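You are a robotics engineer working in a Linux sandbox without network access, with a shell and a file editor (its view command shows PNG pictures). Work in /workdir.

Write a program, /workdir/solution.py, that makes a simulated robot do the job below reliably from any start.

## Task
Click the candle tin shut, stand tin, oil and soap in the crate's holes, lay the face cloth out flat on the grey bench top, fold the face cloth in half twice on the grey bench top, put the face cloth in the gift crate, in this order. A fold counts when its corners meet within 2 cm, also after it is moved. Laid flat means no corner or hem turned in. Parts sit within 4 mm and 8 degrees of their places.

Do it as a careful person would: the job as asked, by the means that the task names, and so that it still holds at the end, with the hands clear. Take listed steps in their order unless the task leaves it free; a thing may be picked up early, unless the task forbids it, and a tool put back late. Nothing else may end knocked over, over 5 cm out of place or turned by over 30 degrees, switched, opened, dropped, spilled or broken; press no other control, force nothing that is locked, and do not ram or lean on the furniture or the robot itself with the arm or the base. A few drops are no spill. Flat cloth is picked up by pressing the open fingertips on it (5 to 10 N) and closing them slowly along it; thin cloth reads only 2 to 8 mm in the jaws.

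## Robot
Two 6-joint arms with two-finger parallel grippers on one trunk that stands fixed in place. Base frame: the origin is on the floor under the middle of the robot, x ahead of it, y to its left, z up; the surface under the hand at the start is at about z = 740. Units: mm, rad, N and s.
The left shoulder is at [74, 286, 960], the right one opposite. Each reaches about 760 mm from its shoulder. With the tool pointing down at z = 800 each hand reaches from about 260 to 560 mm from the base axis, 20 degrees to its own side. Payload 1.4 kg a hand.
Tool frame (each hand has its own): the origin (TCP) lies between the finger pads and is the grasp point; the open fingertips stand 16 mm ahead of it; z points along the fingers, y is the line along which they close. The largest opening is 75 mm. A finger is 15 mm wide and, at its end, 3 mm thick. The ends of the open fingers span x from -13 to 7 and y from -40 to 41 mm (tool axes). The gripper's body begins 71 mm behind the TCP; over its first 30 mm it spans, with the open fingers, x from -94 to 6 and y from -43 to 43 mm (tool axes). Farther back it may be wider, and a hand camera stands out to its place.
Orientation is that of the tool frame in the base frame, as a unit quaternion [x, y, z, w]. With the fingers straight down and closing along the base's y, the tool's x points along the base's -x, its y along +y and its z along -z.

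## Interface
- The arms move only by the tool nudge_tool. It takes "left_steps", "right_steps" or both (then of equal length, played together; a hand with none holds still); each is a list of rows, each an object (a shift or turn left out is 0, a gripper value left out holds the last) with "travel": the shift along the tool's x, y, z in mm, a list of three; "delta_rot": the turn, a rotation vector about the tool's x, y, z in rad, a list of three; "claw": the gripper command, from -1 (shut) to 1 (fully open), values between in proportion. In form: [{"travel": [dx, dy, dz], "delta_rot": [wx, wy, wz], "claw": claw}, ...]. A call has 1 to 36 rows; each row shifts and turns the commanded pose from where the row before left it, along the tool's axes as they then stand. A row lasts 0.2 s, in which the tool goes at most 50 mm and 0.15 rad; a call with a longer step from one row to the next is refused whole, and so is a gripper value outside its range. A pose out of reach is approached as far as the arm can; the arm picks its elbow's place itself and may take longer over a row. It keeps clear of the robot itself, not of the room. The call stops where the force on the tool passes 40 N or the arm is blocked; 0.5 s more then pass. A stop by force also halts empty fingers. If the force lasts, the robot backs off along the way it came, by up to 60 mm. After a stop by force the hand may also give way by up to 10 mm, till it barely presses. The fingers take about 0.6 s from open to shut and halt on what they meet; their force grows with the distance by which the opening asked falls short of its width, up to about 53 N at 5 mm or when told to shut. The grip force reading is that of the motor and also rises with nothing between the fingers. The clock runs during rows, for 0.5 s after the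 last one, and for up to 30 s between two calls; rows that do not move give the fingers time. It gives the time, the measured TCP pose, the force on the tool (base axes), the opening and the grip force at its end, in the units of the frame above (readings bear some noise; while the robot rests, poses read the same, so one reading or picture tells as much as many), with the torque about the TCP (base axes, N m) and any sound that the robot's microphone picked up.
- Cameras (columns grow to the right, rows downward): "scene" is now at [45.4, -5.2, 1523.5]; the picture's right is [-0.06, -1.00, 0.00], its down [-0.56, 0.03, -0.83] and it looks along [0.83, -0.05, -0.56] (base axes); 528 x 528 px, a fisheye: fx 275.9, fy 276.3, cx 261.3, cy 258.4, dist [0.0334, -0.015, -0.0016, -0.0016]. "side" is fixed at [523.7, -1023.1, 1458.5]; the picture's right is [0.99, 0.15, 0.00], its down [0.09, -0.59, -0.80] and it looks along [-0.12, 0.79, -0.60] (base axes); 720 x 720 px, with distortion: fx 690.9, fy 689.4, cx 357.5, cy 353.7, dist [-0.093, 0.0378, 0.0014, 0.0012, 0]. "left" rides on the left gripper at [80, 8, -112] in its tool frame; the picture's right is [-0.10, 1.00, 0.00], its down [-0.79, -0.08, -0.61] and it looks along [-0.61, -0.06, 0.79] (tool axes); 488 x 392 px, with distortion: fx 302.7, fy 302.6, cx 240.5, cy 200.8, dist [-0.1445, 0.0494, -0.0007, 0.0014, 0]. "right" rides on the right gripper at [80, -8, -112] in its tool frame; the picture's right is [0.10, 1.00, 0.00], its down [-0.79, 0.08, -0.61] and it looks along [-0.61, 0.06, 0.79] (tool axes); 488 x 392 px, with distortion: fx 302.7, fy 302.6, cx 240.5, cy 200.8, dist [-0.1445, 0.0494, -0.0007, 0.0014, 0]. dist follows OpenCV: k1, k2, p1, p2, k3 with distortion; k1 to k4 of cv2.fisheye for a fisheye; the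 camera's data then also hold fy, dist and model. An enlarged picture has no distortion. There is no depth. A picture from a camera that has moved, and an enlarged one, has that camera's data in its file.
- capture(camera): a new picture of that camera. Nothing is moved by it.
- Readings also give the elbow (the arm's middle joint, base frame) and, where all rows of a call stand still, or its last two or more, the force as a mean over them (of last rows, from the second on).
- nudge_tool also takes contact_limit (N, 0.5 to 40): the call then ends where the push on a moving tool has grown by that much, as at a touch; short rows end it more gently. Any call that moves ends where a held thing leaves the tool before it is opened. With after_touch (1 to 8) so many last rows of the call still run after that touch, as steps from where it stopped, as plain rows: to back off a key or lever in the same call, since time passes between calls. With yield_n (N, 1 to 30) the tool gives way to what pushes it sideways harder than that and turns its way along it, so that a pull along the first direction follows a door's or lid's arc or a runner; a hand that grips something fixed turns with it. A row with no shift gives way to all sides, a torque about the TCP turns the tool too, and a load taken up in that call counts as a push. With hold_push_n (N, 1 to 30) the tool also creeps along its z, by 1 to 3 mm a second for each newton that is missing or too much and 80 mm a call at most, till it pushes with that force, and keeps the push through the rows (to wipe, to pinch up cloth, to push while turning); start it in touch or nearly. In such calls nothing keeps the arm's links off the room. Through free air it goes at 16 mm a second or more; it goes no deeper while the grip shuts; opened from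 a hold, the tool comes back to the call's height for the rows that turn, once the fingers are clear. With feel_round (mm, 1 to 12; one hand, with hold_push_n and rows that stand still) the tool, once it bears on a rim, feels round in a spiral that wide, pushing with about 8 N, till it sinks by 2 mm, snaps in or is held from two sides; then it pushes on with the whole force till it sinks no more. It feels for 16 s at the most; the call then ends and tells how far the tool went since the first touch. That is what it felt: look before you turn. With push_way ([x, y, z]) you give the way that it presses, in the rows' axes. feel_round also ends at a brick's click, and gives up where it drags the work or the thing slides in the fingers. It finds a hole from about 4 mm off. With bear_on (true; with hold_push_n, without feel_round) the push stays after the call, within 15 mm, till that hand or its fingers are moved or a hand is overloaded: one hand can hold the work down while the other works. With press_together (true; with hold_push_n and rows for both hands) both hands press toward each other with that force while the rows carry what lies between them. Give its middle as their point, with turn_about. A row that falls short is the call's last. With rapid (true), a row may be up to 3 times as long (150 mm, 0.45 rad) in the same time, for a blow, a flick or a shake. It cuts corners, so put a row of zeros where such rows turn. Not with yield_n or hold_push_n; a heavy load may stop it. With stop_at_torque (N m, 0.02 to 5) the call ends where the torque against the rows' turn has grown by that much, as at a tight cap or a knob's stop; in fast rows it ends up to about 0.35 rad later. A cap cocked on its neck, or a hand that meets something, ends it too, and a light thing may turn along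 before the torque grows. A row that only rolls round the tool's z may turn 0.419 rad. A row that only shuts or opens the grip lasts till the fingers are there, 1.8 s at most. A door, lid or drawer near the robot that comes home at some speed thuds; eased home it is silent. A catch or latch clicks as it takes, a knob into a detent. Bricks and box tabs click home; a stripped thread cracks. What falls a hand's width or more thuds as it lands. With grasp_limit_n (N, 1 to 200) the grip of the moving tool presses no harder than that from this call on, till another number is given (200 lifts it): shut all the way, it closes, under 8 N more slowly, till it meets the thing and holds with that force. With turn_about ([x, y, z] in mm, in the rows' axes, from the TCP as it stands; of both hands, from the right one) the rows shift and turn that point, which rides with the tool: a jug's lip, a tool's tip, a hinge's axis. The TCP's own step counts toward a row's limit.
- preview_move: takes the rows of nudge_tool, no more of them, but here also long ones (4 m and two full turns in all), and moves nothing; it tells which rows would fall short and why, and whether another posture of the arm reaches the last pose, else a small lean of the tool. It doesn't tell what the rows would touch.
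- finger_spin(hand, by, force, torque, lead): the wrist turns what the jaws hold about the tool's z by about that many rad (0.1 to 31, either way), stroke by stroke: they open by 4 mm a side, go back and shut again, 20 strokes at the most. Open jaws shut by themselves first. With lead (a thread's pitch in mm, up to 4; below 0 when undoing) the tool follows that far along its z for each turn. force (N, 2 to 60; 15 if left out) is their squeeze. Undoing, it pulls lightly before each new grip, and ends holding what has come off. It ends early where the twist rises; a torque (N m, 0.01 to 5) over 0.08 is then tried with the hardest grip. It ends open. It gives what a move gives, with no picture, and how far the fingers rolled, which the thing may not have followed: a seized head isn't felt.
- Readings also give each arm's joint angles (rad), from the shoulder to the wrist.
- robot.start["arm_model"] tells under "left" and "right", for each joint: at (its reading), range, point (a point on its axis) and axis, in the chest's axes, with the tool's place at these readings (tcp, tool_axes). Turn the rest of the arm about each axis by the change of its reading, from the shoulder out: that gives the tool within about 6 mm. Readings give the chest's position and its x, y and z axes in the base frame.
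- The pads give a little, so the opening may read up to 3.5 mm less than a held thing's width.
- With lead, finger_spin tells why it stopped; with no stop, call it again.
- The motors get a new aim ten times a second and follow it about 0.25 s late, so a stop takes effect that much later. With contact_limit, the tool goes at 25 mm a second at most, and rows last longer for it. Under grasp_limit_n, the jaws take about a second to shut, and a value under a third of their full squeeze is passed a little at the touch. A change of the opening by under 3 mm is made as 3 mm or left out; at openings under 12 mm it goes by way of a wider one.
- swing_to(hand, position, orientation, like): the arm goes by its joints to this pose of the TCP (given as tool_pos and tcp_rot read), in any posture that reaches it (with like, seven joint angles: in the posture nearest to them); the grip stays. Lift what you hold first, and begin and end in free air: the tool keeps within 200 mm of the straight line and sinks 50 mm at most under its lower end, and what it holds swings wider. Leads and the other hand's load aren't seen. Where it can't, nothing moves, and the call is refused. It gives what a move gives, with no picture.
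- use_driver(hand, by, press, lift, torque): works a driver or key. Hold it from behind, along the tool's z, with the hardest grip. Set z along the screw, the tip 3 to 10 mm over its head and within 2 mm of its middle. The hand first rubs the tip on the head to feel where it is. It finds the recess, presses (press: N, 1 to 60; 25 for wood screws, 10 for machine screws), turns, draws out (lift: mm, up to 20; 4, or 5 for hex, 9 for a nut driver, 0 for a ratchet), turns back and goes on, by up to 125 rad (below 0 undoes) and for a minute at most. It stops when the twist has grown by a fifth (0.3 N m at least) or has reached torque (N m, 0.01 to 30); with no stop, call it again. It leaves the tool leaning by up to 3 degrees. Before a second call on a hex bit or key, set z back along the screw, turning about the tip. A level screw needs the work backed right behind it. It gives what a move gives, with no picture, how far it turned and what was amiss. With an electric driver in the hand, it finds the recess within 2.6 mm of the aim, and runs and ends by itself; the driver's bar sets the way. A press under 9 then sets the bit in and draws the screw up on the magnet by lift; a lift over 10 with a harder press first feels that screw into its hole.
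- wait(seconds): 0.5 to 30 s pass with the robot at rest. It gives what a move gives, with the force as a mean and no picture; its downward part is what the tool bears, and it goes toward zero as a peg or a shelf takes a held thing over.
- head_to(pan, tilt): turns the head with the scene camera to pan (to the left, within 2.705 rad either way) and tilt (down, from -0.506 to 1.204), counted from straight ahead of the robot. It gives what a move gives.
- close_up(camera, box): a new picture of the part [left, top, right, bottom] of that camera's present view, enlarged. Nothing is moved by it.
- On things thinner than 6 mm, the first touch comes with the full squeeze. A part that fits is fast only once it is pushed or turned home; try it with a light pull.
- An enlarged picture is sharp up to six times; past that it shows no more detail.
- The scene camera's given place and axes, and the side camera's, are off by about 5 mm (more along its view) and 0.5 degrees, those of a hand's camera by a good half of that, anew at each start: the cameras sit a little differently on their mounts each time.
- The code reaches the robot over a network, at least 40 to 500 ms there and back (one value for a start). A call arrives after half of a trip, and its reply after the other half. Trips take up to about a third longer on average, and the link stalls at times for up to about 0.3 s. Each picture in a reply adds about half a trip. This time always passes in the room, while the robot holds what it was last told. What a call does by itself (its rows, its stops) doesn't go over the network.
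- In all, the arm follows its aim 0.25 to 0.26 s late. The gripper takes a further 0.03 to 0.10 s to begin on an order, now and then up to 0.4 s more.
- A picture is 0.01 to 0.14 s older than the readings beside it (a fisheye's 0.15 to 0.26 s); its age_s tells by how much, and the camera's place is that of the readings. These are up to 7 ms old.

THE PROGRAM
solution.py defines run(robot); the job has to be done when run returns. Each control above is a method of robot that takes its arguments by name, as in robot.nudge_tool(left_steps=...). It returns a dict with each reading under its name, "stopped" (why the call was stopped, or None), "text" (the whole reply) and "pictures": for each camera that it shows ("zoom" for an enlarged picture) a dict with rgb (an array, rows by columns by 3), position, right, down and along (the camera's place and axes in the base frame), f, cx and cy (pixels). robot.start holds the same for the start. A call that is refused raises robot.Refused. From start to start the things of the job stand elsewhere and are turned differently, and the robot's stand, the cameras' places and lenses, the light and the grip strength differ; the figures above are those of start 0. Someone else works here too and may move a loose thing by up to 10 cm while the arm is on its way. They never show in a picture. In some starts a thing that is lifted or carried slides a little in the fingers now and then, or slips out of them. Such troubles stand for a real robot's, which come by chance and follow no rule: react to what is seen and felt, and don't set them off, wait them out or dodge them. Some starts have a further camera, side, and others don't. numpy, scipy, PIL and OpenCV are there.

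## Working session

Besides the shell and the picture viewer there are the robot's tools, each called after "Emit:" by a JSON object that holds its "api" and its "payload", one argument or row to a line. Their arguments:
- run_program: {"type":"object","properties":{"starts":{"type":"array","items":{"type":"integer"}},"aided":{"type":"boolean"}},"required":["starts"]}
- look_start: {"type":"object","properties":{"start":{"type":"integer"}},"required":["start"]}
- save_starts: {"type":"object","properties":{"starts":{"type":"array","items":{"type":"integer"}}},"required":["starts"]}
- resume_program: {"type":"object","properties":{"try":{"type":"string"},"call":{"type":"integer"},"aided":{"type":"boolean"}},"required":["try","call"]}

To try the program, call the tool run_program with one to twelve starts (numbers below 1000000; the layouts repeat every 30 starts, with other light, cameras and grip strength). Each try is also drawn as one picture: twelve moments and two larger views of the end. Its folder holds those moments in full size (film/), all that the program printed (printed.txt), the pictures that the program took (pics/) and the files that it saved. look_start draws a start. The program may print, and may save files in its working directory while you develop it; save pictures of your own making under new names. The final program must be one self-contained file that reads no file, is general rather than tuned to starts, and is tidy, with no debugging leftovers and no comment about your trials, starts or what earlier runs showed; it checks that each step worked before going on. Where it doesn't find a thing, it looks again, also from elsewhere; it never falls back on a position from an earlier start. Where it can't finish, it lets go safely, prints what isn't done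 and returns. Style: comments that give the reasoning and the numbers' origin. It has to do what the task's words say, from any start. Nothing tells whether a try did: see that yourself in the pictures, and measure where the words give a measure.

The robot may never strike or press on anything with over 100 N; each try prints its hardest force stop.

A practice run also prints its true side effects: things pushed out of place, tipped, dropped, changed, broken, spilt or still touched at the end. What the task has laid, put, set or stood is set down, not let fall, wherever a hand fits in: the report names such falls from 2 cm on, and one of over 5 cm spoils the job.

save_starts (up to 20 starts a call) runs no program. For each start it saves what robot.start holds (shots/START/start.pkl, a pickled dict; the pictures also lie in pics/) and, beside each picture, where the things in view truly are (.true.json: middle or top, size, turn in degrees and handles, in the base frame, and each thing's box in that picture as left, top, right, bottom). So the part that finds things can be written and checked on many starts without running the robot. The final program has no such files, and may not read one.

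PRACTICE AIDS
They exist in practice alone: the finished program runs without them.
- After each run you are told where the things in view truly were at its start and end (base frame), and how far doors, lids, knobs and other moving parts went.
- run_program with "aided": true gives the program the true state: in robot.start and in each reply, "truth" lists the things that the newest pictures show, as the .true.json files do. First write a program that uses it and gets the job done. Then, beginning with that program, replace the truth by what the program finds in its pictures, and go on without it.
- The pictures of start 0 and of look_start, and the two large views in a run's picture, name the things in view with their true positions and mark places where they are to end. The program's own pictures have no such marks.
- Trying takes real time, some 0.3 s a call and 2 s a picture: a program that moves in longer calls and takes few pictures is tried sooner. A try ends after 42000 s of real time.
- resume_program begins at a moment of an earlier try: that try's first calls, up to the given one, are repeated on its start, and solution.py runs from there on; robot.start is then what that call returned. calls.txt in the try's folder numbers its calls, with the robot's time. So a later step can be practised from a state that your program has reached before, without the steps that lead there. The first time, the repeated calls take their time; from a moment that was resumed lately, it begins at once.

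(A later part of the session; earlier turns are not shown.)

```bash
cd /workdir; cat src/55_cloth_sight.py src/60_cloth_moves.py
```

```text
# -------------------------------------------------------- seeing the cloth
CLOTH = 296.0                       # the length of its side, measured lying flat
LAYER = 6.0                         # how much each layer adds to a stack's height

# A corner of the outline: its place, the directions of the two edges that leave it (the cloth lies
# anticlockwise of the first), their angle, how much it looks like a real one, and where it is on the rim.
Corner = namedtuple("Corner", "xy first second angle merit index")


def fitted_line(points):
    centre = points.mean(0)
    return centre, np.linalg.svd(points - centre, full_matrices=False)[2][0]


def crossing(a, b):
    return a[0] + a[1] * cross2(b[0] - a[0], b[1]) / (cross2(a[1], b[1]) + 1e-9)


def cloth_mask(view):
    """The cloth's pixels; they end where its colour has fallen to half."""
    pink = view.mask("pink") & view.over_bench(120)
    found, labels = blobs(cv2.morphologyEx(pink.astype(np.uint8), cv2.MORPH_OPEN, np.ones((3, 3))))
    if not found or found[0][0] < 60:
        raise Trouble("the cloth is not to be seen")
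    pink, strength = labels == found[0][2], view.tones[1]
    nearby = cv2.dilate(np.minimum(strength, np.median(strength[pink])) * pink, np.ones((5, 5)))
    found, labels = blobs(pink & (strength > 0.5 * nearby))
    return labels == found[0][2]


def border(mask):
    """The smoothed outline of a mask's largest part."""
    contours = cv2.findContours(mask.astype(np.uint8), cv2.RETR_EXTERNAL, cv2.CHAIN_APPROX_NONE)[0]
    return gaussian_filter1d(max(contours, key=len)[:, 0].astype(float), 1.5, axis=0, mode="wrap")


class Outline:
    """The cloth in plan, for a stack of so many layers. `rim` runs anticlockwise round it, a point
    every 2 mm. Its foot lies where the picture's outline, cast on its bottom and on its top, overlaps."""

    def __init__(self, view, layers=1, floor=TABLE):
        self.view, self.mask = view, cloth_mask(view)
        contour = border(self.mask)
        self.whole = view.within(contour, 2).all()
        casts = [view.on_level(contour, floor + z)[:, :2] for z in (1, layers * LAYER - 1)]
        low = casts[0].min(0) - 5
        shape = np.ceil(np.minimum(casts[0].max(0) + 5 - low, 1000) * 2).astype(int)[::-1]
        foot, top = [cv2.fillPoly(np.zeros(shape, np.uint8), [np.int32((cast - low) * 16)], 1, shift=3) for cast in casts]
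        rim = border(foot & top) / 2 + low
        twice = cross2(rim, np.roll(rim, -1, 0))
        self.area = abs(twice.sum()) / 2
        self.centre = twice @ (rim + np.roll(rim, -1, 0)) / (3 * twice.sum())
        self.rim = along_loop(rim if twice.sum() > 0 else rim[::-1], 2.0)[0]

    def along(self, first, last):
        return self.rim[np.arange(first, last + 1) % len(self.rim)]

    @cached_property
    def relief(self):
        """How fast the shade changes within the cloth (a share per mm); zero where it lies flat."""
        scale = self.view.scale(at_height(self.centre, TABLE))
        inner = (depth_in(self.mask) > 3 * scale).astype(np.float32)
        shade = np.log(self.view.tones[2] + 0.05)
        shade = cv2.GaussianBlur(shade * inner, (0, 0), 2 * scale) / (cv2.GaussianBlur(inner, (0, 0), 2 * scale) + 1e-6)
        return np.hypot(*np.gradient(shade)) * scale * (depth_in(self.mask) > 5 * scale)

    def roughness(self, xy, radius):
        around = xy + np.concatenate([ring(r, 0, n=24)[:, :2] for r in np.arange(3, radius, 3)])
        return np.percentile(self.view.sample(self.relief, self.view.pixels(at_height(around, TABLE + LAYER))), 95)

    @cached_property
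    def corners(self):
        """A real corner is pointed, has straight edges, and mostly lies flat; a fold's end is round."""
        ahead, behind = np.roll(self.rim, -11, 0) - self.rim, np.roll(self.rim, 11, 0) - self.rim
        bend = wrap(bearing(ahead) - bearing(-behind))
        peaks = (bend > 0.6) & (bend >= np.max([np.roll(bend, k) for k in range(-10, 11)], 0))
        found = []
        for i in np.nonzero(peaks)[0]:
            sides = [self.along(i + 4, i + 20), self.along(i - 20, i - 4)[::-1]]
            lines = [fitted_line(side) for side in sides]
            first, second = [way * np.sign(way @ (side[-1] - side[0])) for (_, way), side in zip(lines, sides)]
            angle, apex = (bearing(second) - bearing(first)) % (2 * np.pi), crossing(*lines)
            near = self.along(i - 6, i + 6)
            point = near[np.argmin(near @ unit(first + second))]
            blunt = norm(apex - point) * np.sin(angle / 2)
            wavy = max(cross2(side - centre, way).std() for side, (centre, way) in zip(sides, lines))
            rough = self.roughness(point + 30 * unit(first + second), 28)
            merit = norm(point - self.centre) / 60 - blunt / 3 - wavy / 2 - min(rough / 0.03, 1) - 4 * max(angle - 1.7, 0)
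            found.append(Corner(point + 1.5 * unit(apex - point), first, second, angle, merit, i))
            DEBUG.setdefault("feat", {})[i] = (blunt, wavy, rough)  #D
        return found

    @cached_property
    def quad(self):
        """Where on the rim its four outermost corners are, anticlockwise."""
        yaw = np.radians(cv2.minAreaRect(self.rim.astype(np.float32))[2])
        return np.argmax(heading(yaw + np.pi / 4 + np.arange(4) * np.pi / 2) @ self.rim.T, 1)

    def edge(self, first, last):
        """The rim between two of its points."""
        return self.along(first, first + (last - first) % len(self.rim))

    @cached_property
    def edges(self):
        return [self.edge(a, b) for a, b in zip(self.quad, np.roll(self.quad, -1))]

    @cached_property
    def sides(self):
        return np.array([norm(edge[-1] - edge[0]) for edge in self.edges])

    def lies_flat(self, slack=14):
        """A corner or hem turned in, or a pleat, would shorten a side or cost area."""
        points = self.rim[self.quad]
        square = [any(norm(c.xy - p) < 8 and abs(c.angle - np.pi / 2) < 0.3 for c in self.corners) for p in points]
        return (self.whole and all(square) and self.area > 0.96 * CLOTH ** 2 and self.sides.min() > CLOTH - slack
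                and abs(norm(points[0] - points[2]) - norm(points[1] - points[3])) < 2 * slack)


def look_at_cloth(rig, layers=1, floor=TABLE):
    """The cloth's outline, with both arms out of the way."""
    rig.park()
    rig.note(rig.robot.wait(seconds=0.5))
    rough = Outline(rig.overview())
    low, high = rough.rim.min(0), rough.rim.max(0)
    outline = Outline(rig.close_view(at_height((low + high) / 2, TABLE), norm(rough.rim - (low + high) / 2).max() + 45),
                      layers, floor)
    (x, y), size, yaw = cv2.minAreaRect(outline.rim.astype(np.float32))
    half = np.array(size) / 2
    rig.cloth = [solid(standing((x, y), np.radians(yaw)), (-half[0], half[0]), (-half[1], half[1]), (0, 45))]
    show_cloth(rig, outline)  #D
    return outline


def lying_corner(view, guess, ahead, aside, top=LAYER):
    """Where a corner that lies on the bench is, within 25 mm of a guess. `ahead` and `aside` point out
    of the cloth across its two edges, and `top` is its thickness. A hidden edge stays as guessed."""
    mask, corner, steps = cloth_mask(view), np.array(guess, float), np.arange(-25, 25, 0.5)
    for out, along in ((ahead, aside), (aside, ahead)) * 2:
        # An edge that faces the camera shows its foot against the bench, one that faces away its top.
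        z = TABLE + (1.0 if (view.eye[:2] - corner) @ out > 0 else top)
        across = corner - np.arange(6, 34, 3)[:, None, None] * along + steps[:, None] * out
        pixels = view.pixels(at_height(across, z))
        cloth = view.sample(mask, pixels) > 0.5
        bench = (view.sample(view.screened, pixels) == 0) & view.within(pixels) & ~cloth
        ends = [np.nonzero(row)[0][-1] for row in cloth if row.any()]
        ends = [k for k, row in zip(ends, bench[cloth.any(1)]) if row[k + 1:k + 7].sum() == 6]
        if len(ends) >= 3:
            corner += out * np.median(steps[ends[:5]])
    return corner


# ------------------------------------------------------ carrying the cloth
# Most work on the cloth is one kind of move: pinch it, lift it, and draw it down onto a site.
# The pinches ride in a frame whose x points from them to the cloth's body.

# Its place in that frame, at the start and once the cloth hangs, the hand's possible orientations
# in it (each with a cost), and the opening to begin with: 30 mm gathers one layer, 60 mm all.
Pinch = namedtuple("Pinch", "at spread grips opening")
Hold = namedtuple("Hold", "pinch R")
HOVER = 75.0
GRIPPED = 1.2                       # empty jaws read under 1 mm, cloth 2 mm or more
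RELEASE = 30.0                      # an opening that frees four layers
QUARTER = np.pi / 2


def closing_along(line, cost=0.0):
    return [(tool(line + QUARTER), cost), (tool(line - QUARTER), cost)]


def fingertips(T):
    return T[..., :3, 3] + FINGERTIP * T[..., :3, 2]


def reaching(arm, tips, R, free=1.0, swing=0.0, step=0.04):
    """Poses with the fingertips at `tips`, swung outward from the orientation R as the reach needs
    (else by `swing`), and their cost, which is infinite out of reach. Unless `free`, the jaws stay level."""
    hinge, jaws = at_height(heading(bearing(tips - arm_base(arm.side)) - np.pi / 2), 0), R[..., 1]
    level = jaws * (jaws * hinge).sum(-1, keepdims=True)
    swings = np.arange(-0.32, 1.3, step)
    R = rotmat(unit(level + np.asarray(free)[..., None] * (hinge - level))[..., None, :] * swings[:, None]) @ R[..., None, :, :]
    T = pose(tips[..., None, :] - FINGERTIP * R[..., 2] + 6 * abs(R[..., 2:, 0]) * UP, R)      # the tip is 12 mm wide
    lowest = apply(T, [(100, 0, -105), (-94, 45, -56), (-94, -45, -56)])[..., 2].min(-1)     # camera and body
    cost = np.where((arm.slack(T) > 0.1) & (lowest > TABLE + 18), abs(swings - np.asarray(swing)[..., None]), np.inf)
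    return np.take_along_axis(T, cost.argmin(-1)[..., None, None, None], -3)[..., 0, :, :], cost.min(-1)


def stations(frame, rows):
    """Poses from rows of x, height, yaw and the angle by which the fingers point towards +x."""
    x, height, yaw, over = np.array([tuple(row) + (0, 0)[:4 - len(row)] for row in rows], float).T
    return frame[..., None, :, :] @ pose(np.c_[x, 0 * x, height], turn(2, yaw) @ turn(1, -over))


def course(start, lift, site, lay):
    """Frames in small steps up from the start and down onto the site, and how many lead up to over the site."""
    keys = np.concatenate([stations(start, lift), stations(site, lay)])
    pieces = [between(A, B, int(rows_needed(A, B, 22)) + 1) for A, B in zip(keys, keys[1:])]
    return np.concatenate(pieces), sum(map(len, pieces[:len(lift)]))


def holding(arm, frames, at, R, free=1.0, swing=0.0, step=0.04):
    """The poses and costs of a hand that rides in the frames."""
    tips = (frames @ np.concatenate([at_height(at, 0), np.ones(np.shape(at)[:-1] + (1,))], -1)[..., None])[..., :3, 0]
    swing = swing * np.minimum((tips[..., 2] - TABLE) / 250, 1)
    return reaching(arm, tips, frames[..., :3, :3] @ R, free, swing, step)


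def downward(arms):
    """Straight down in the tools' axes, as a way to push. Two hands share one."""
    return unit(-sum(arm.T[2, :3] for arm in arms)).tolist()


def closing(arms):
    """Gripper commands that shut the fingers slowly, by 5 mm a row."""
    return [claw_for(w) for w in np.r_[np.arange(max(arm.opening for arm in arms) - 5, 8, -5), 0]]


def free_sites(rig, footprint, run, count=900):
    """Frames on the bench in which the points of `footprint` lie on it, clear of its edges, of
    the things and of the robot's shoulder plate, which would hide them. `run` are points that the
    hanging cloth passes."""
    rng, n = np.random.default_rng(2), 40000
    sites = rig.bench @ pose(at_height(rng.uniform(-BENCH, BENCH, (n, 2)), 0), turn(2, rng.uniform(-np.pi, np.pi, n)))
    sites = sites[np.min([norm(sites[:, :2, 3] - arm_base(side)[:2]) for side in (1, -1)], 0) < 720]
    for points, edge in ((footprint, 14), (run, -25)):
        sites = sites[(BENCH - abs(apply(inv(rig.bench) @ sites, at_height(points, 0))[..., :2])).min((1, 2)) > edge]
    for points, plate in ((footprint, 45), (run, 25)):
        spots = apply(sites, at_height(np.vstack([points, along_loop(np.array(points, float), 30)[0]]), 10))
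        sites = sites[((distance(spots + 120 * UP, OWN_BODY) > plate)
                       & (distance(spots, rig.things() + [rig.wall()]) > 22)).all(-1)]
    return sites[:count]


class Carry:
    """A planned move of the cloth: which hand holds where, and the poses that it goes through."""

    def __init__(self, rig, holds, start, lift, site, lay, swing=0.0):
        self.rig, self.holds, self.start, self.site = rig, holds, start, site
        self.frames, self.top = course(start, [(0, 8)] + lift, site, lay)
        progress = np.clip(np.arange(len(self.frames)) / self.top, 0, 1)[:, None]
        free = np.maximum.accumulate(np.clip((self.frames[:, 2, 3] - TABLE - 15) / 60, 0, 1))
        self.tracks, self.down, self.feasible = {}, {}, True
        for arm, (pinch, R) in holds.items():
            at = pinch.at + progress ** 3 * np.subtract(pinch.spread, pinch.at)
            self.tracks[arm], cost = holding(arm, self.frames, at, R, free, swing)
            # Hands that lean towards each other come in from their own sides.
            at = pinch.at - np.outer([40, 15, 0], R[:2, 2])
            self.down[arm], reach = holding(arm, stations(start, [(0, HOVER), (0, 35), (0, 0)]), at, R,
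                                            np.array([1, 0.3, 0]))
            self.feasible &= np.isfinite(cost.sum() + reach.sum())

    def clear(self):
        """Whether the arms keep clear of everything but the bench."""
        rig = self.rig
        ways = {arm: np.concatenate([self.down[arm], self.tracks[arm][::2], self.tracks[arm][-1:]]) for arm in self.holds}
        for arm, way in ways.items():
            other, solids = rig.other(arm), rig.things() + [rig.wall()]
            beside = ways.get(other, np.broadcast_to(other.rest, way.shape))
            for part, opening in ((slice(3), self.holds[arm].pinch.opening), (slice(3, None), 36.0)):
                if rig.room(arm, way[part], opening, beside[part], solids).min() < 7:
                    return False
        return True

    def pinch(self):
        """Presses the open fingertips on the cloth and closes them along it, as the task says.
        A miss is tried again, a little wider and firmer."""
        rig, arms = self.rig, list(self.holds)
        for attempt in range(3):
            opening = min(self.holds[arms[0]].pinch.opening + 5 * attempt, WIDE_OPEN)
            push = dict(hold_push_n=(8 if opening < 50 else 9) + attempt)
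            rig.move({arm: [self.down[arm][1], shifted(self.down[arm][2], UP * (5 + opening / 7))] for arm in arms},
                     16, opening)
            trace(rig, "down")  #D
            settle = 5
            for _ in range(4):      # cloth that slips under a fingertip may end the call early
                if not rig.still(arms, [None] * settle + closing(arms), push_way=downward(arms), **push)["stopped"]:
                    break
                settle = 0
            for arm in arms:  #D
                log("pinch", attempt, opening, arm.name, fmt(arm.T), "off", fingertips(arm.T) - fingertips(self.down[arm][2]), "w", arm.opening, arm.force)  #D
            arms = [arm for arm in arms if arm.opening < GRIPPED]
            if not arms:
                return
            rig.move({arm: shifted(arm.T, UP * 15) for arm in arms}, 10)
        raise Trouble("the cloth could not be pinched")

    def follow(self, first, last):
        """Goes along a part of the tracks; after a stop, on from the nearest pose. Cloth that one
        hand loses early is put back, so that it keeps its shape."""
        for _ in range(4):
            stopped = self.rig.move({arm: track[first:last] for arm, track in self.tracks.items()}, 30)
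            first += np.argmin(sum(norm(track[first:last, :3, 3] - arm.T[:3, 3]) for arm, track in self.tracks.items()))
            lost = [arm.opening < GRIPPED for arm in self.holds]
            if any(lost) and first < self.top:
                self.rig.move({arm: track[first::-1] for arm, track in self.tracks.items()}, 30)
            if all(lost) or any(lost) and first < self.top:
                raise Trouble("the cloth slipped out")
            if not stopped:
                return
        raise Trouble("the cloth could not be carried on")

    def let_go(self, drift=(0, 0, 0), opening=36.0):
        """Opens the fingers while they drift on, apart and up, which draws out what the pinches had gathered."""
        rig, tracks = self.rig, {}
        for arm in self.holds:
            outward = unit(arm.T[:3, 3] - rig.other(arm).T[:3, 3]) * (1, 1, 0) * (len(self.holds) - 1)
            by = np.array(drift) @ [self.site[:3, 0], outward, UP] + UP * abs(arm.T[2, 1]) * opening / 2
            keys = [arm.T]
            for tips in fingertips(arm.T) + np.array([by, by + 20 * UP, by + HOVER * UP + 20 * outward]):
                T, cost = reaching(arm, tips, keys[-1][:3, :3])
                keys.append(shifted(T, tips - fingertips(T)) if cost < 0.35 else keys[-1])
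            tracks[arm] = np.concatenate([between(A, B, n) for A, B, n in zip(keys, keys[1:], (6, 3, 4))])
        rig.play(tracks, [claw_for(w) for w in np.linspace(max(arm.opening for arm in tracks) + 5, opening, 5)])

    def run(self, drift=(0, 0, 0), opening=36.0, aim=lambda: None):
        self.rig.travel({arm: down[0] for arm, down in self.down.items()}, max(h.pinch.opening for h in self.holds.values()))
        try:
            self.pinch()
            trace(self.rig, "pinched")  #D
            self.follow(0, 5)       # a poor pinch fails on the first centimetres
            self.follow(5, len(self.frames))
            aim()
            trace(self.rig, "laid")  #D
        finally:
            self.let_go(drift, opening)


def plan_carry(rig, start, pinches, lift, sites, costs, lay, swing=0.0):
    """The cheapest clear Carry, or None. `lift` is its way up from the frame `start`, `lay` its way
    down onto one of the sites, each of which has a cost of its own."""
    near, far = stations(start, [(0, 0), lift[-1]]), stations(sites, [lay[0], lay[-1]])
    plans = []
    for arms in permutations(rig.arms, len(pinches)):
        choices = []
        for arm, pinch in zip(arms, pinches):
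            options = []
            for R, penalty in pinch.grips:
                first = holding(arm, near, pinch.at, R, np.array([0, 1]), swing)[1]
                if np.isfinite(first.sum()):
                    last = holding(arm, far, pinch.spread, R, 1.0, swing, 0.16)[1]
                    options.append((Hold(pinch, R), penalty + first[0] + last @ (0.3, 1)))
            choices.append(options)
        for chosen in product(*choices):
            total = costs + sum(cost for _, cost in chosen)
            if len(arms) == 2:      # the left hand stays on the left, or nearly
                left = np.sign(arms[0].side * pinches[0].at[1])
                across = np.minimum(left * sites[:, 1, 1], left * start[1, 1])
                total = total + np.where(across < -0.35, np.inf, np.maximum(-across, 0))
            best = np.argsort(total)[:np.isfinite(total).sum()]
            plans += [(total[i], dict(zip(arms, [hold for hold, _ in chosen])), sites[i])
                      for i in best[[k * k for k in range(10) if k * k < len(best)]]]
    for total, holds, site in sorted(plans, key=lambda plan: plan[0])[:60]:
        carry = Carry(rig, holds, start, lift, site, lay, swing)
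        if carry.feasible and carry.clear():
            carry.cost = total
            return carry


class Scoop(Carry):
    """A move of the folded cloth, held by its faces. A pinch from above rolls its layers against
    each other; here the hand leans far over and its lower finger slides under the edge instead."""

    def __init__(self, rig, arm, R, start, opening, lean, slide):
        self.rig, self.arm, self.R, self.start, self.opening = rig, arm, R, start, opening
        self.holds = {arm: None}
        self.gape = (opening / 2 + 3) * heading(lean)       # from the lower fingertip to midway between both
        self.way_in = self.riding(stations(start, [tuple(tip + self.gape) + (0, lean)
                                                   for tip in np.array([(-30, 70), (-14, 6), (slide, 0)])]))
        self.shut = (slide + self.gape[0], self.gape[1], 0, lean)

    def riding(self, frames):
        T = frames @ pose(-FINGERTIP * self.R[:, 2], self.R)
        return shifted(T, 6 * abs(T[..., 2:3, 0]) * UP)      # the tip is 12 mm wide

    def lead(self, lift, site, lay):
        """Plans the way on from the grip."""
        self.frames, self.top = course(self.start, lift, site, lay)
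        self.site, self.tracks = site, {self.arm: self.riding(self.frames)}
        return self

    def way_out(self, T):
        back = np.sign(0.1 - T[:3, 2] @ self.site[:3, 0]) * self.site[:3, 0]
        return shifted(T, np.array([0 * UP, 22 * back + 14 * UP, 40 * back + 60 * UP]))

    def ways(self):
        track = self.tracks[self.arm]
        return (self.way_in, self.opening), (track[::2], 8.0), (self.way_out(track[-1]), RELEASE)

    def slack(self):
        return min(self.arm.slack(way).min() for way, _ in self.ways())

    def clear(self):
        rig, arm = self.rig, self.arm
        for way, opening in self.ways():
            hand = arm.hand(opening)
            if (rig.room(arm, way, opening, rig.other(arm).rest, rig.things() + [rig.wall()]).min() < 3
                    or gap(moved_spheres(way, hand[hand[:, 2] < -20]), rig.furniture()).min() < 3):
                return False
        return True

    def pinch(self):
        rig, arm = self.rig, self.arm
        rig.travel({arm: self.way_in[0]}, self.opening)
        rig.move({arm: self.way_in[1]}, 16)
        by = (self.way_in[2] - self.way_in[1])[:3, 3] * (1, 1, 0)
        track = np.concatenate([[arm.T] * 6, between(arm.T, shifted(arm.T, by), int(norm(by) / 4.5))])
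        trace(rig, "down")  #D
        rig.play({arm: track}, hold_push_n=2.0, push_way=downward([arm]))
        trace(rig, "slid")  #D
        rig.still([arm], closing([arm]))
        if arm.opening < GRIPPED:
            raise Trouble("the cloth's edge could not be taken up")

    def let_go(self):
        """Opens the fingers and draws them out backward."""
        arm, way = self.arm, self.way_out(self.arm.T)
        track = np.concatenate([[arm.T] * 4] + [between(A, B, 4) for A, B in zip(way, way[1:])])
        self.rig.play({arm: track}, [claw_for(w) for w in np.linspace(min(arm.opening + 5, RELEASE), RELEASE, 4)])


def plan_scoop(rig, start, sites, lift, lay, opening, lean, slide):
    """The clear Scoop that keeps its joints the farthest from their stops, or None."""
    plans = []
    for arm, way, tilt in product(rig.arms, (QUARTER, -QUARTER), (-0.2, 0, 0.25, 0.5, 0.75)):
        def scoop():
            return Scoop(rig, arm, tool(way, tilt), start, opening, lean, slide)
        if arm.slack(scoop().way_in).min() > 0.08:
            for site in sites:
                plan = scoop().lead([scoop().shut] + lift, site, lay)
                plan.cost = 0.3 * abs(tilt) - min(plan.slack(), 0.4)
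                plans += [plan] * int(plan.slack() > 0.08)
    return next((plan for plan in sorted(plans, key=lambda plan: plan.cost) if plan.clear()), None)


def cheapest(plans):
    return min(filter(None, plans), key=lambda carry: carry.cost, default=None)


def stroke(rig, spot, by, level, push=2.5):
    """Slides the top layer, which lies `level` above the bench, with the tips of the shut fingers."""
    tips = at_height([spot, spot, spot + by, spot + by], TABLE + level + np.array([55, 3, 3, 55]))
    plans = []
    for arm, swerve in product(rig.arms, np.arange(-1.6, 1.7, 0.4)):
        way, cost = reaching(arm, tips, tool(bearing(tips[0] - arm_base(arm.side)) + swerve))
        if np.isfinite(cost.sum()) and rig.room(arm, way, 0.0, rig.other(arm).rest, rig.things() + [rig.wall()]).min() > 4:
            plans.append((cost[1] + 0.1 * abs(swerve) + norm(arm.T[:3, 3] - tips[0]) / 3000, arm, way))
    if not plans:
        raise Trouble("no hand can stroke the cloth there")
    _, arm, way = min(plans, key=lambda plan: plan[0])
    rig.travel({arm: way[0]}, 0.0)
    rig.move({arm: way[1]}, 16)
    end = shifted(arm.T, at_height(by, 0))
    track = np.concatenate([[arm.T] * 4, between(arm.T, end, int(norm(by) / 4) + 2), [end]])
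    rig.play({arm: track}, hold_push_n=push, push_way=downward([arm]))
    log("stroke", arm.name, "by", by, "went", fingertips(arm.T) - tips[1], arm.force)  #D
    rig.move({arm: [shifted(arm.T, UP * 15), way[3]]}, 15)
```

```bash
cd /workdir; cat src/65_cloth_work.py dev/debug.py dev/c10.py dev/common.py
```

```text
# ---------------------------------------------------- laying the cloth flat
SQUARE = [(-15, -150), (285, -150), (285, 150), (-15, 150)]        # the flat cloth, from its held hem
INSET = 13.0            # a pinch this far from a hem has its outer finger on the bench beside it
UNROLL = (12, 3, 4)     # the drift with which such a pinch is let go


def pair_costs(rig, frames, free):
    """What it costs the two hands to hold a hem that runs through each frame."""
    return sum(np.min([holding(arm, frames, (0, 132 * arm.side), R, free, 0.0, 0.08)[1] for R, _ in closing_along(0)], 0)
               for arm in rig.arms)


def flat_sites(rig):
    """Places for the flat cloth, and their costs: those of folding it there, away from the robot."""
    sites = free_sites(rig, SQUARE, [(350, -150), (350, 150)], 3000)
    frames = np.array([sites @ pose([135, 0, 0], turn(2, k * QUARTER)) for k in range(4)])
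    frames = frames[np.argmax(frames[..., 0, 0], 0), np.arange(len(sites))]
    costs = pair_costs(rig, frames @ pose([-125, 0, 0]), 0.0) + pair_costs(rig, frames @ pose([115, 0, 0]), 1.0)
    costs += 3 * abs(yaw_of(frames) + 0.1) + norm(frames[:, :2, 3] - (400, 180)) / 60
    best = np.argsort(costs)[:min(np.isfinite(costs).sum(), 700)]
    if not len(best):
        raise Trouble("there is no room on the bench for the cloth within both hands' reach")
    return sites[best], costs[best]


def corner_spot(corner, hem, reach):
    """Where to pinch a corner, next to its edge `hem`, with fingertips that stand within `reach`."""
    inward = np.array([-hem[1], hem[0]]) * (1 if hem is corner.first else -1)
    if corner.angle < 1.1:          # a narrow tip is simply taken between the fingers
        return corner.xy + (reach + 8) * hem + 12 * inward
    return corner.xy + reach * (hem / np.tan(min(corner.angle, 2.0) / 2) + inward)


def hem_pairs(outline):
    """Pairs of corners with what may be a hem between them, each with its merit. One of them may
    be turned under: that still opens the cloth far enough to show a better hem."""
    pairs = []
    for a, b in permutations(outline.corners, 2):
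        length, edge = norm(b.xy - a.xy), outline.edge(a.index, b.index)
        bow = abs(cross2(edge - a.xy, unit(b.xy - a.xy))).max()
        if CLOTH - 90 < length < CLOTH + 15 and bow < 38:
            merit = np.clip(sorted((a.merit, b.merit)), -1, 2.5) @ (0.6, 0.4)
            if outline.area > 0.8 * CLOTH ** 2:
                merit -= abs(a.angle - QUARTER) + abs(b.angle - QUARTER)
            pairs.append((merit - bow / 25 - max(CLOTH - 15 - length, 0) / 50, a, b))
    return pairs


def plan_hem_lay(rig, outline, a, b, sites, costs, across=0.2):
    """Both hands take a hem by its corners, let the cloth hang and draw it out over the bench."""
    opening = 38.0 if outline.area > 0.8 * CLOTH ** 2 else 33.0
    spots = [corner_spot(a, a.first, opening / 2 + 5), corner_spot(b, b.second, opening / 2 + 5)]
    start = standing(np.mean(spots, 0), bearing(spots[1] - spots[0]) + QUARTER)
    half = norm(spots[1] - spots[0]) / 2
    # The ridge that a pinch raises takes some cloth; wrinkles in the hem give some back.
    wide = half - 8 + np.clip((CLOTH - norm(b.xy - a.xy)) / 2, 0, 6)
    grips = closing_along(0) + closing_along(QUARTER, across)       # it buckles badly on the bias
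    pinches = [Pinch((0, side * half), (0, side * wide), grips, opening) for side in (1, -1)]
    # The hands travel farther than they sink, so that the cloth is drawn taut behind them.
    lay = [(325, 330), (320, 285), (265, 240), (185, 160), (110, 82), (55, 30), (22, 10), (0, 2)]
    return plan_carry(rig, start, pinches, [(5, 40), (60, 180), (90, 320)],
                      sites, costs + 0.5 * (sites[:, 0, 0] > 0), lay, 0.6)


def plan_turn_over(rig, a, b, sites, costs):
    """Takes a hem of the open cloth and lays it out upside down. The hem's flap then lies on top,
    where it unrolls by itself, and the next hem to be taken is the other one."""
    start = edge_frame(a.xy, b.xy) @ pose([INSET, 0, 0])
    half = norm(b.xy - a.xy) / 2 - 16
    pinches = [Pinch((0, side * half), (0, side * (half + 2)), closing_along(0), 36.0) for side in (1, -1)]
    lay = [(-315, 320), (-310, 275), (-255, 230), (-178, 155), (-105, 82), (-52, 36), (-20, 20), (0, 14)]
    sites = sites @ pose([29, 0, 0], turn(2, np.pi))
    swerve = abs(wrap(yaw_of(sites) - yaw_of(start)))
    return plan_carry(rig, start, pinches, [(5, 40), (50, 180), (60, 315)], sites, costs + 0.5 * swerve, lay, 0.3)


def plan_corner_lay(rig, corner, home, askew):
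    """One hand lets the cloth hang from a corner. Drawn out sideways from there it lies doubled
    along its diagonal, as a triangle with two hems free."""
    inward = unit(corner.first + corner.second)
    start = standing(corner.xy + 29 * inward, bearing(inward))
    grips = closing_along(QUARTER, askew) + closing_along(QUARTER / 2, 0.5) + closing_along(-QUARTER / 2, 0.5)
    plans = []
    for side in (1, -1):        # the side of the track on which the triangle's apex comes to lie
        sites = free_sites(rig, [(-20, 0), (255, 125 * side), (385, -135 * side)], [(440, -70), (440, 70)], 3000)
        costs = norm(apply(sites, [(200, 0, 0)])[:, 0, :2] - home) / 100 + 1 - side * sites[:, :2, 1] @ unit(home)
        best, yaw = np.argsort(costs)[:200], -side * QUARTER
        lay = [(420, 410, yaw), (420, 350, yaw), (330, 220, yaw), (220, 110, 0.9 * yaw), (100, 35, 0.7 * yaw), (0, 8, 0.5 * yaw)]
        plans.append(plan_carry(rig, start, [Pinch((0, 0), (0, 0), grips, 36.0)],
                                [(5, 40), (60, 200), (100, 400)], sites[best], costs[best], lay))
    return cheapest(plans)


def smooth_corners(rig, outline):
    """Strokes the ends of the shortest hem apart, where pinches have left it wrinkled."""
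    k = np.argmin(outline.sides)
    points = np.roll(outline.rim[outline.quad], -k, 0)
    for corner, other, beyond in (points[[0, 1, 3]], points[[1, 0, 2]]):
        out = unit(corner - other)
        stroke(rig, corner - 14 * out + 12 * unit(beyond - corner), out * ((CLOTH - outline.sides[k]) / 2 + 4), LAYER)


def lay_flat(rig, rng):
    """Lays the cloth out again and again until it is seen to lie flat: by a hem if one shows, else
    by a corner. A little chance in the choice keeps it from repeating a move that leads nowhere."""
    sites, costs = flat_sites(rig)
    home, last, stuck, area = apply(sites[0], (135, 0, 0))[:2], np.zeros(2), 0, 0.0
    smoothed = missed = False
    for _ in range(16):
        outline = look_at_cloth(rig)
        if outline.lies_flat():
            return outline
        budget()  #D
        smoothed = not smoothed and outline.lies_flat(40)
        stuck = stuck + 1 if abs(outline.area - area) < 0.08 * CLOTH ** 2 else 0
        area, carry = outline.area, None
        try:
            if smoothed:
                smooth_corners(rig, outline)
                continue
            opened, drift = area > 0.8 * CLOTH ** 2, (0, 14, 0)
            pairs = [(merit + rng.normal(0, 0.1 + 0.2 * min(stuck, 2)) - 2 * (norm((a.xy + b.xy) / 2 - last) < 90), a, b)
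                     for merit, a, b in hem_pairs(outline)]
            for merit, a, b in sorted(pairs, key=lambda pair: -pair[0])[:4]:
                if carry is None and opened and merit > -1.3:
                    carry = plan_turn_over(rig, a, b, sites, costs)
                    drift = UNROLL if carry else drift
                    log("turn over", a.xy, b.xy, merit, bool(carry))  #D
                if carry is None and merit > -1.3 and (stuck < 2 or opened):
                    carry = plan_hem_lay(rig, outline, a, b, sites, costs)
                    log("hem", a.xy, b.xy, merit, bool(carry))  #D
            # Hung from any point, the cloth's lowest point is a real corner: so the far end comes next.
            for corner in sorted(outline.corners, key=lambda c: rng.normal(0, 0.2) - c.merit + 2 * (norm(c.xy - last) < 60))[:5]:
                if carry is None:
                    carry, stuck = plan_corner_lay(rig, corner, home, 1.0 * missed), 0
                    log("corner", corner.xy, corner.merit, bool(carry))  #D
            if carry is None:
                break
            log_carry(carry)  #D
            carry.run(drift)
            last, missed = carry.site[:2, 3], False
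        except Trouble as trouble:
            log("trouble", trouble)  #D
            missed = not missed
    raise Trouble("the cloth would not lie flat")


# -------------------------------------------------------- folding the cloth

def middle_of(edge):
    return edge[np.argmin(abs(norm(edge - edge[0]) - norm(edge - edge[-1])))]


def tilted_along(line):
    """Grips whose jaws close along a line, at several tilts; the carry keeps the one it begins with."""
    return [(tool(line + way, tilt), 0.4 * abs(tilt)) for way in (QUARTER, -QUARTER) for tilt in (0, 0.25, 0.5, 0.7)]


def edge_frame(left, right):
    return standing((left + right) / 2, bearing(left - right) - QUARTER)


def near_first(outline):
    """The four corners, anticlockwise from the left end of the edge that is nearest to the robot."""
    return np.roll(outline.rim[outline.quad], -np.argmin([middle_of(edge)[0] for edge in outline.edges]), 0)


def plan_first_fold(rig, corners, drag, aside):
    """Draws the cloth so far towards the robot, then lifts its near hem over to the far one, in an
    arc so low that it drags no more. Held 60 mm high, the hem reaches 22 mm less far."""
    a, b, c, d = corners
    half = norm(a - b) / 2 - 16
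    pinches = [Pinch((0, y * half), (0, y * (half + 1)), tilted_along(0), 36.0) for y in (1, -1)]
    lift = [(0, 30), (min(22 - drag, 0), 60)] if drag else [(22, 30)]
    lift += [(62 - drag, 75), (110 - drag, 90)]
    return plan_carry(rig, edge_frame(a, b) @ pose([INSET, 0, 0]), pinches, lift,
                      (edge_frame(d, c) @ pose([-60 - drag, aside, 0]))[None], np.zeros(1), [(-62, 74), (-22, 43), (0, 18)])


def fold_once(rig, outline, aside=0.0, drift=UNROLL):
    """Both hands carry the near hem over to the far one. The pinch drags the cloth by a varying
    amount, so each hand looks at its far corner before it lets go."""
    a, b, c, d = corners = near_first(outline)
    ahead, left = edge_frame(d, c)[:2, :2].T
    # The second fold needs the strip's middle within about 450 mm, and all of it on the bench.
    room = min((apply(inv(rig.bench), at_height([a + d, b + c], 0) / 2)[:, 0].min() + BENCH[0] - 30)
               / (ahead @ rig.bench[:2, 0]), (c + d)[0] / 2 - 75 - 450)
    drags = [drag for drag in np.arange(min(room, 130), 25, -25)] + [0]
    carry, drag = next(((carry, drag) for drag in drags for carry in [plan_first_fold(rig, corners, drag, aside)] if carry),
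                       (None, 0))
    if carry is None:
        raise Trouble("the hands cannot fold the cloth where it lies")
    log("drag", drag)  #D

    def aim():
        misses = []
        for arm, corner in zip(rig.arms, (d, c)):
            view = rig.hand_view(arm)
            corner = lying_corner(view, corner - (11 + drag) * ahead, ahead, arm.side * left)
            save_view(rig, view, "f1_hand", corner=corner)  #D
            # The unrolled corner comes to lie 40 mm ahead of the fingertips and 15 mm outside them.
            misses.append(np.array([ahead, left]) @ (corner - fingertips(arm.T)[:2]) - (40, 15 * arm.side - aside))
        misses = np.array(misses)
        log("aim", misses.ravel())  #D
        sideways = misses[:, 1].mean()
        misses[:, 1] = sideways + np.clip(misses[:, 1] - sideways, -2, 2)       # the hem does not stretch
        rig.move({arm: shifted(arm.T, at_height(miss @ (ahead, left), 0)) for arm, miss in zip(rig.arms, misses)}, 5)

    watch(rig, carry, "f1", edge_frame(d, c) @ pose([-drag, 0, 0]), (a, b, c, d))  #D
    carry.run(drift, aim=aim)


def plan_second_fold(rig, outline, side, inside=70.0, slide=30.0):
    """Plans to carry the strip's left end (side +1) or right end (-1) over to the other. Gives the
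    plan, and the open corners at the end that is taken and at the other."""
    a, b, c, d = near_first(outline)
    taken, other = (d, c) if side > 0 else (c, d)
    hem = standing(taken, bearing(other - taken))
    start = hem @ pose([0, -side * inside, 0])
    site = start @ pose([norm(other - taken) - 25, 0, 0])
    for back in (0.6, 0.4, 0.2, 0.02):       # leaning back at the end, as far as the arm reaches
        plan = plan_scoop(rig, start, [site], *turning_over(norm(other - taken) - 25, back), 44.0, 1.05, slide)
        if plan:
            plan.back, plan.cost = back, plan.cost - back
            return plan, taken, other
    return None, taken, other


def turning_over(span, back):
    """The rows that lift a scooped edge, from 20 mm within it, and that lay it down upside down."""
    return ([(20, 26, 0, 1.05), (0.16 * span, 55, 0, 0.75), (0.32 * span, 88, 0, 0.2), (0.52 * span, 105, 0, -0.5 * back)],
            [(-0.28 * span, 86, 0, -back), (-0.1 * span, 52, 0, -back), (0, 28, 0, -back)])


def fold_again(rig, scoop, taken, other, side, slack=6.0):
    """The finger shoves the strip before it gets under, so it is drawn taut again, and where its
    other end then lies tells how much of it is within the jaws."""
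    arm, start = scoop.arm, scoop.start
    ahead, outward = start[:2, 0], side * start[:2, 1]
    watch(rig, scoop, "f2", standing(other, yaw_of(start)))  #D
    try:
        scoop.pinch()
        trace(rig, "shut")  #D
        lift, lay = turning_over(norm(other - taken) - 25, scoop.back)
        rig.move({arm: scoop.riding(stations(start, [(8, 24, 0, 1.05)]))}, 8, rest=1)
        trace(rig, "taut")  #D
        view = rig.close_view(at_height(other - 60 * ahead, TABLE), 150)
        corner = lying_corner(view, other - 10 * ahead, ahead, outward, 2 * LAYER)
        save_view(rig, view, "f2_head", corner=corner)  #D
        within = norm(other - taken) - (corner - fingertips(arm.T)[:2]) @ ahead
        log("within", within, "corner moved", np.array([ahead, outward]) @ (corner - other))  #D
        site = shifted(start, at_height(corner - taken - (within + slack) * ahead, 0))
        scoop.lead(lift, site, lay).follow(0, None)
        trace(rig, "laid")  #D
    finally:
        scoop.let_go()


def plan_stow(rig, outline, side, sites, inside=60.0, lean=1.05, hangs=(0.35, 0.7), push=0.0):
    """Takes the stack by its open end, which lies opposite to the side that was carried over. The
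    hand leans as far at the end, and comes as low, as the crate's walls let it."""
    a, b, c, d = near_first(outline)
    corner, folded = (c, b) if side > 0 else (d, a)
    start = standing(corner + inside * unit(folded - corner), bearing(folded - corner) - side * QUARTER)
    sites = [site @ pose([-48, -side * (75 - inside), 0]) for site in sites]
    for (last, level), hang in product(((0.7, 24), (0.5, 24), (0.7, 34), (0.5, 34), (0.3, 30), (0.5, 44)), hangs):
        lift = [(50, 55, 0, lean), (65, 125, 0, (lean + hang) / 2), (80, 215, 0, hang)]
        ahead = 45 * np.sin(hang) - 15          # how much farther ahead the leaning hand lets it hang
        lay = [(122 - ahead, 215, 0, hang), (122 - ahead, 175, 0, hang), (118 - ahead, 138, 0, hang),
               (85 - ahead / 2, 110, 0, (2 * hang + last) / 3), (45, 78, 0, last), (10 - push, level + 24, 0, last)]
        lay += [(-push, level + 6, 0, last)] * bool(push) + [(0, level, 0, last)]
        plan = plan_scoop(rig, start, sites, lift, lay, 50.0, lean, 38.0)
        if plan:
            plan.back = (last, level, hang)  #D
            return plan


def stow(rig, scoop):
    try:
        scoop.pinch()
        trace(rig, "shut")  #D
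        scoop.follow(0, scoop.top)
        trace(rig, "hung")  #D
        scoop.follow(scoop.top, None)
        trace(rig, "laid")  #D
    finally:
        scoop.let_go()

# ---- development only
import os, pickle, time, traceback
np.set_printoptions(precision=1, suppress=True, linewidth=190)
DEBUG = {'n': 0, 'rig': None, 'show': True, 'dir': '.', 'ims': None}
def now():
    return DEBUG['rig'].time if DEBUG['rig'] is not None else 0.0
def log(*a):
    line = '%6.1f ' % now() + ' '.join('%.2f' % x if isinstance(x, (float, np.floating)) else str(x) for x in a)
    if DEBUG['rig'] is None: print(line)
    else: open('log.txt', 'a').write(line + '\n')
def save_image(im, name):
    DEBUG['n'] += 1
    if DEBUG['ims'] is not None: DEBUG['ims'].append(im); return
    os.makedirs(DEBUG['dir'] + '/dbg', exist_ok=True)
    cv2.imwrite('%s/dbg/%03d_%s.jpg' % (DEBUG['dir'], DEBUG['n'], name.replace(' ', '_')), im[..., ::-1], [cv2.IMWRITE_JPEG_QUALITY, 90])
def show(view, points, name, note=''):
    if not DEBUG['show']: return
    im = view.rgb.astype(np.uint8).copy()
    for p in np.clip(view.pixels(points), -1e4, 1e4).reshape(-1, 2): cv2.circle(im, (int(p[0] * 8), int(p[1] * 8)), 5, (0, 255, 255), -1, cv2.LINE_AA, 3)
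    cv2.putText(im, '%s %s t=%.0f' % (name, '%.2f' % note if isinstance(note, (float, np.floating)) else note, now()), (4, 14), 0, 0.45, (255, 255, 0), 1, cv2.LINE_AA)
    save_image(im, name)
def fmt(T):
    return '%s %s' % (T[:3, 3], np.degrees(tool_angles(T[:3, :3])) if T[2, 2] < 0.2 else np.degrees([yaw_of(T), lean_of(T)]))
def true_thing(T, name):
    for t in T or []:
        if t['name'].endswith(name) and 'centre' in t: return t
STATE = None
class Counted:
    def __init__(s, r): s._r = r; s.start = r.start; s.Refused = r.Refused; s.n = STATE['n'] if STATE else 0
    def __getattr__(s, k):
        f = getattr(s._r, k)
        def g(**kw):
            s.n += 1; return f(**kw)
        return g
def all_things(): return {t.name: t for t in (CRATE, LID, OPEN_TIN, TIN, OIL, SOAP)}
def checkpoint(rig, tag, **extra):
    """Call right after a call that gives readings."""
    if not hasattr(rig.robot, 'n'): return
    hp = dict(rig.head_picture); hp['rgb'] = np.zeros((1, 1, 3), np.uint8)
    S = dict(n=rig.robot.n, arms=[dict(a.__dict__, held=a.held.name if a.held else None) for a in rig.arms], head_error=rig.head_error, bench=rig.bench,
             places={k.name: v for k, v in rig.places.items()}, cloth=rig.cloth, head_picture=hp, extra=extra, time=rig.time,
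             more={k: v for k, v in rig.__dict__.items() if k in ('crate_home',)})
    pickle.dump(S, open('state_%s.pkl' % tag, 'wb')); log('CHECKPOINT', tag, 'call', rig.robot.n)
def restore(robot):
    rig = Rig.__new__(Rig); S = STATE; rig.robot = robot; rig.arms = []
    for d in S['arms']:
        a = Arm.__new__(Arm); a.__dict__.update(d); a.held = all_things().get(d['held']); rig.arms.append(a)
    rig.head_error, rig.bench, rig.cloth, rig.head_picture, rig.time = S['head_error'], S['bench'], S['cloth'], S['head_picture'], S['time']
    rig.head_picture['rgb'] = np.zeros((528, 528, 3), np.uint8); rig.__dict__.update(S.get('more', {}))
    rig.places = {all_things()[k]: v for k, v in S['places'].items()}; rig.truth = None; rig.start = robot.start; DEBUG['rig'] = rig
    rig.__dict__.update(S['extra'].get('attrs', {}))
    return rig
SIDE_CAM = {}
def side_shot(rig, point, half, name='side'):
    if 'pic' not in SIDE_CAM: SIDE_CAM['pic'] = rig.picture('side')
    v = View(SIDE_CAM['pic'], camera_pose(SIDE_CAM['pic']))
    pic = rig.picture('side', v.box(np.asarray(point, float), half)); show(View(pic, camera_pose(pic)), np.zeros((0, 3)), 's_' + name)
def gauge(rig):
    if 'tc' not in DEBUG: DEBUG['tc'] = STATE['extra'].get('tc') if STATE else true_thing(rig.start.get('truth'), 'crate')
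    tc = true_thing(rig.truth, 'crate') or DEBUG['tc']
    return rig.places[CRATE] @ inv(standing(tc['centre'], np.radians(tc['yaw']))) if tc else np.eye(4)
def true_corners(rig):
    t = true_thing(rig.truth, 'cloth')
    return apply(gauge(rig), t['own_corners']) if t else np.zeros((0, 3))
def ints(a): return np.round(a).astype(int).tolist()
def save_view(rig, v, name, **kw):
    save_image(v.rgb.astype(np.uint8), name)
    pickle.dump(dict(rgb=v.rgb.astype(np.uint8), focal=v.focal, centre=v.centre, radial=v.radial, tangential=v.tangential, T=v.T, bench=rig.bench, crate=rig.places[CRATE], C=true_corners(rig), arms=[a.T for a in rig.arms], openings=[a.opening for a in rig.arms], **kw), open('dbg/%03d_%s.pkl' % (DEBUG['n'], name), 'wb'))
def watch(rig, carry, name, F, corners=None):
    log_carry(carry); C = true_corners(rig)
    if not len(C): return
    if corners is not None: DEBUG['idx'] = [int(np.argmin(norm(C[:, :2] - q))) for q in corners]
    ia, ib, ic, id_ = DEBUG['idx']; order = DEBUG['idx'] if name == 'f1' else [ic, ib, ia, id_] if DEBUG['side'] > 0 else [id_, ia, ib, ic]
    DEBUG['frame'] = (F, order, name, sorted(carry.holds, key=lambda a: -a.side), carry); trace(rig, 'before')
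def trace(rig, tag):
    if 'frame' not in DEBUG or not len(true_corners(rig)): return
    F, order, name, arms, carry = DEBUG['frame']
    if name == 'st' and tag in ('hung', 'laid', 'after'): F = carry.site
    C = apply(inv(F), true_corners(rig)[order]); P = C[:, :2]
    log('  T', name, tag, [a.opening for a in arms], ints(C), [ints(apply(inv(F), fingertips(a.T))) for a in arms] if tag != 'after' else
        'RES L %s R %s' % (ints(C[0] - C[3]), ints(C[1] - C[2])) if name == 'f1' else 'RES %s SPREAD %.0f' % (ints(P[1:] - P[0]), norm(P[:, None] - P).max()))
    if name + ' ' + tag in DEBUG.get('hand', ()): save_view(rig, rig.hand_view(arms[0]), name + '_hand_' + tag, F=F, order=order)
    if name + ' ' + tag in DEBUG.get('head', ()): save_view(rig, rig.close_view(fingertips(arms[0].T), 150), name + '_head_' + tag, F=F, order=order)
    if tag == 'after': del DEBUG['frame']
def draw_outline(o, size=390, C=(), note=''):
    half = max(norm(o.rim - o.centre).max() + 15, 130); cell = 2 * half / size
    im, grid = plan_view(o.view, o.view.rgb, o.centre, half, cell, TABLE + 3); im = np.ascontiguousarray(im[::-1, ::-1]).astype(np.uint8)
    P = lambda p: tuple(int(v) for v in (o.centre + half - np.asarray(p)[:2])[::-1] / cell)
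    for p in o.rim[::2]: cv2.circle(im, P(p), 0, (0, 255, 255))
    for c in o.corners:
        if c.merit < -1.5: continue
        cv2.line(im, P(c.xy), P(c.xy + 20 * c.first), (0, 255, 0)); cv2.line(im, P(c.xy), P(c.xy + 20 * c.second), (0, 255, 0))
        q = np.clip(P(c.xy - 6 * (c.first + c.second)), (0, 10), size - 30); cv2.putText(im, '%.1f' % c.merit, tuple(map(int, q)), 0, .5, (255, 255, 255), 1, cv2.LINE_AA)
    for p in C: cv2.circle(im, P(p), 3, (0, 0, 255), -1)
    cv2.putText(im, note, (4, size - 6), 0, .55, (255, 255, 0), 1, cv2.LINE_AA)
    return im
def show_cloth(rig, o):
    C = true_corners(rig); t = true_thing(rig.truth, 'cloth') or {}
    log('CLOTH area %.2f' % (o.area / CLOTH ** 2), 'sides', o.sides.round(), 'true', t.get('lies_open'), norm(C - np.roll(C, -1, 0))[:4].round(), t.get('top_z'))
    save_image(draw_outline(o, 390, C, 't=%.0f a=%.2f' % (now(), o.area / CLOTH ** 2)), 'cloth')
    v = o.view; pickle.dump(dict(rgb=v.rgb.astype(np.uint8), f=v.focal[0], cx=v.centre[0] + .5, cy=v.centre[1] + .5, T=v.T, bench=rig.bench, crate=rig.places[CRATE], C=C, truth=t), open('dbg/%03d_cloth.pkl' % DEBUG['n'], 'wb'))
def variant(tag):
    """A number of its own for each of several tries that run at once."""
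    os.makedirs('/workdir/dev/locks', exist_ok=True)
    for k in range(1000):
        try: os.mkdir('/workdir/dev/locks/%s_%d' % (tag, k)); return k
        except FileExistsError: pass
WALL0 = time.time()
def wall(): return time.time() - WALL0
class Timeout(BaseException): pass
def budget():
    if wall() > DEBUG.get('wall', 1e9): raise Timeout()
def log_carry(c):
    if isinstance(c, Scoop): return log('scoop', c.arm.name, np.degrees(tool_angles(c.R))[:2].round().tolist(), fmt(c.start), '->', fmt(c.site), c.cost, 'back', getattr(c, 'back', None), 'slack', c.slack())
    log('carry', [(a.name, np.degrees(tool_angles(h.R))[:2].round().tolist()) for a, h in c.holds.items()], fmt(c.start), '->', fmt(c.site), c.cost, 'rows', len(c.frames))
def cycle(rig,o,rng,n):
    side=DEBUG['side']=1; DEBUG['hand']=('f2 down','f2 laid','st down','st laid'); DEBUG['head']=('f2 laid',)
    fold_once(rig,o,aside=-5.); o=look_at_cloth(rig,2); trace(rig,'after'); cp(rig,'half%d'%n,idx=DEBUG['idx'])
    P=dict(inside=float(rng.choice([65,75])),slide=float(rng.choice([26,36]))); log('VAR2',P)
    plan,taken,other=plan_second_fold(rig,o,side,**P)
    if plan is None: return log('no second fold')
    fold_again(rig,plan,taken,other,side); o=look_at_cloth(rig,4); trace(rig,'after'); cp(rig,'quarter%d'%n,idx=DEBUG['idx'])
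    C=true_corners(rig)[:,:2]
    if norm(C[:,None]-C).max()>45 and 'dry' not in DEBUG: return
    P=dict(inside=float(rng.choice([50,65])),lean=float(rng.choice([1.05,1.17])),push=float(rng.choice([0,18])),hangs=[(.35,.7),(.7,)][rng.integers(2)]); log('VAR3',P)
    plan=plan_stow(rig,o,side,[rig.places[CRATE]@pose(BAY,turn(2,k*QUARTER)) for k in range(4)],**P) if wall()>DEBUG['bay'] else None; inbay=bool(plan)
    if plan is None:
        sites=free_sites(rig,[(-95,-95),(95,-95),(95,95),(-95,95)],[(-130,0),(110,0)],3000); sites=sites[np.argsort(norm(sites[:,:2,3]-(440,0))/100+abs(yaw_of(sites)-1.))[:40:5]]
        plan=plan_stow(rig,o,side,sites,**P)
    if plan is None: return log('no stow')
    watch(rig,plan,'st',plan.start); stow(rig,plan); o=look_at_cloth(rig,4,TABLE+5*inbay); trace(rig,'after'); log('inbay',inbay)
    return inbay
def run(robot):
    DEBUG['wall']=2800; DEBUG['bay']=1900
    if STATE: rig=restore(robot); rig.note(rig.robot.wait(seconds=.5)); rng=np.random.default_rng(0)
    else: rig=Rig(robot); survey(rig); place_items(rig); cp(rig,'cal'); rng=np.random.default_rng(variant('c10'))
    for n in range(4):
        o=lay_flat(rig,rng); cp(rig,'flat%d'%n)
        try:
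            if cycle(rig,o,rng,n): break
        except Exception: log(traceback.format_exc()); DEBUG.pop('frame',0)
        if 'dry' in DEBUG: break
def place_items(rig):
    G=gauge(rig)
    for n,th in (('candle tin',OPEN_TIN),('bottle',OIL),('cube',SOAP),('lid',LID)):
        t=true_thing(rig.start['truth'],n)
        if t: rig.places[th]=G@standing(t['centre'],np.radians(t['yaw']))
def cp(rig,tag,**kw): rig.park(); rig.note(rig.robot.wait(seconds=.5)); gauge(rig); checkpoint(rig,tag,tc=DEBUG['tc'],**kw)
```

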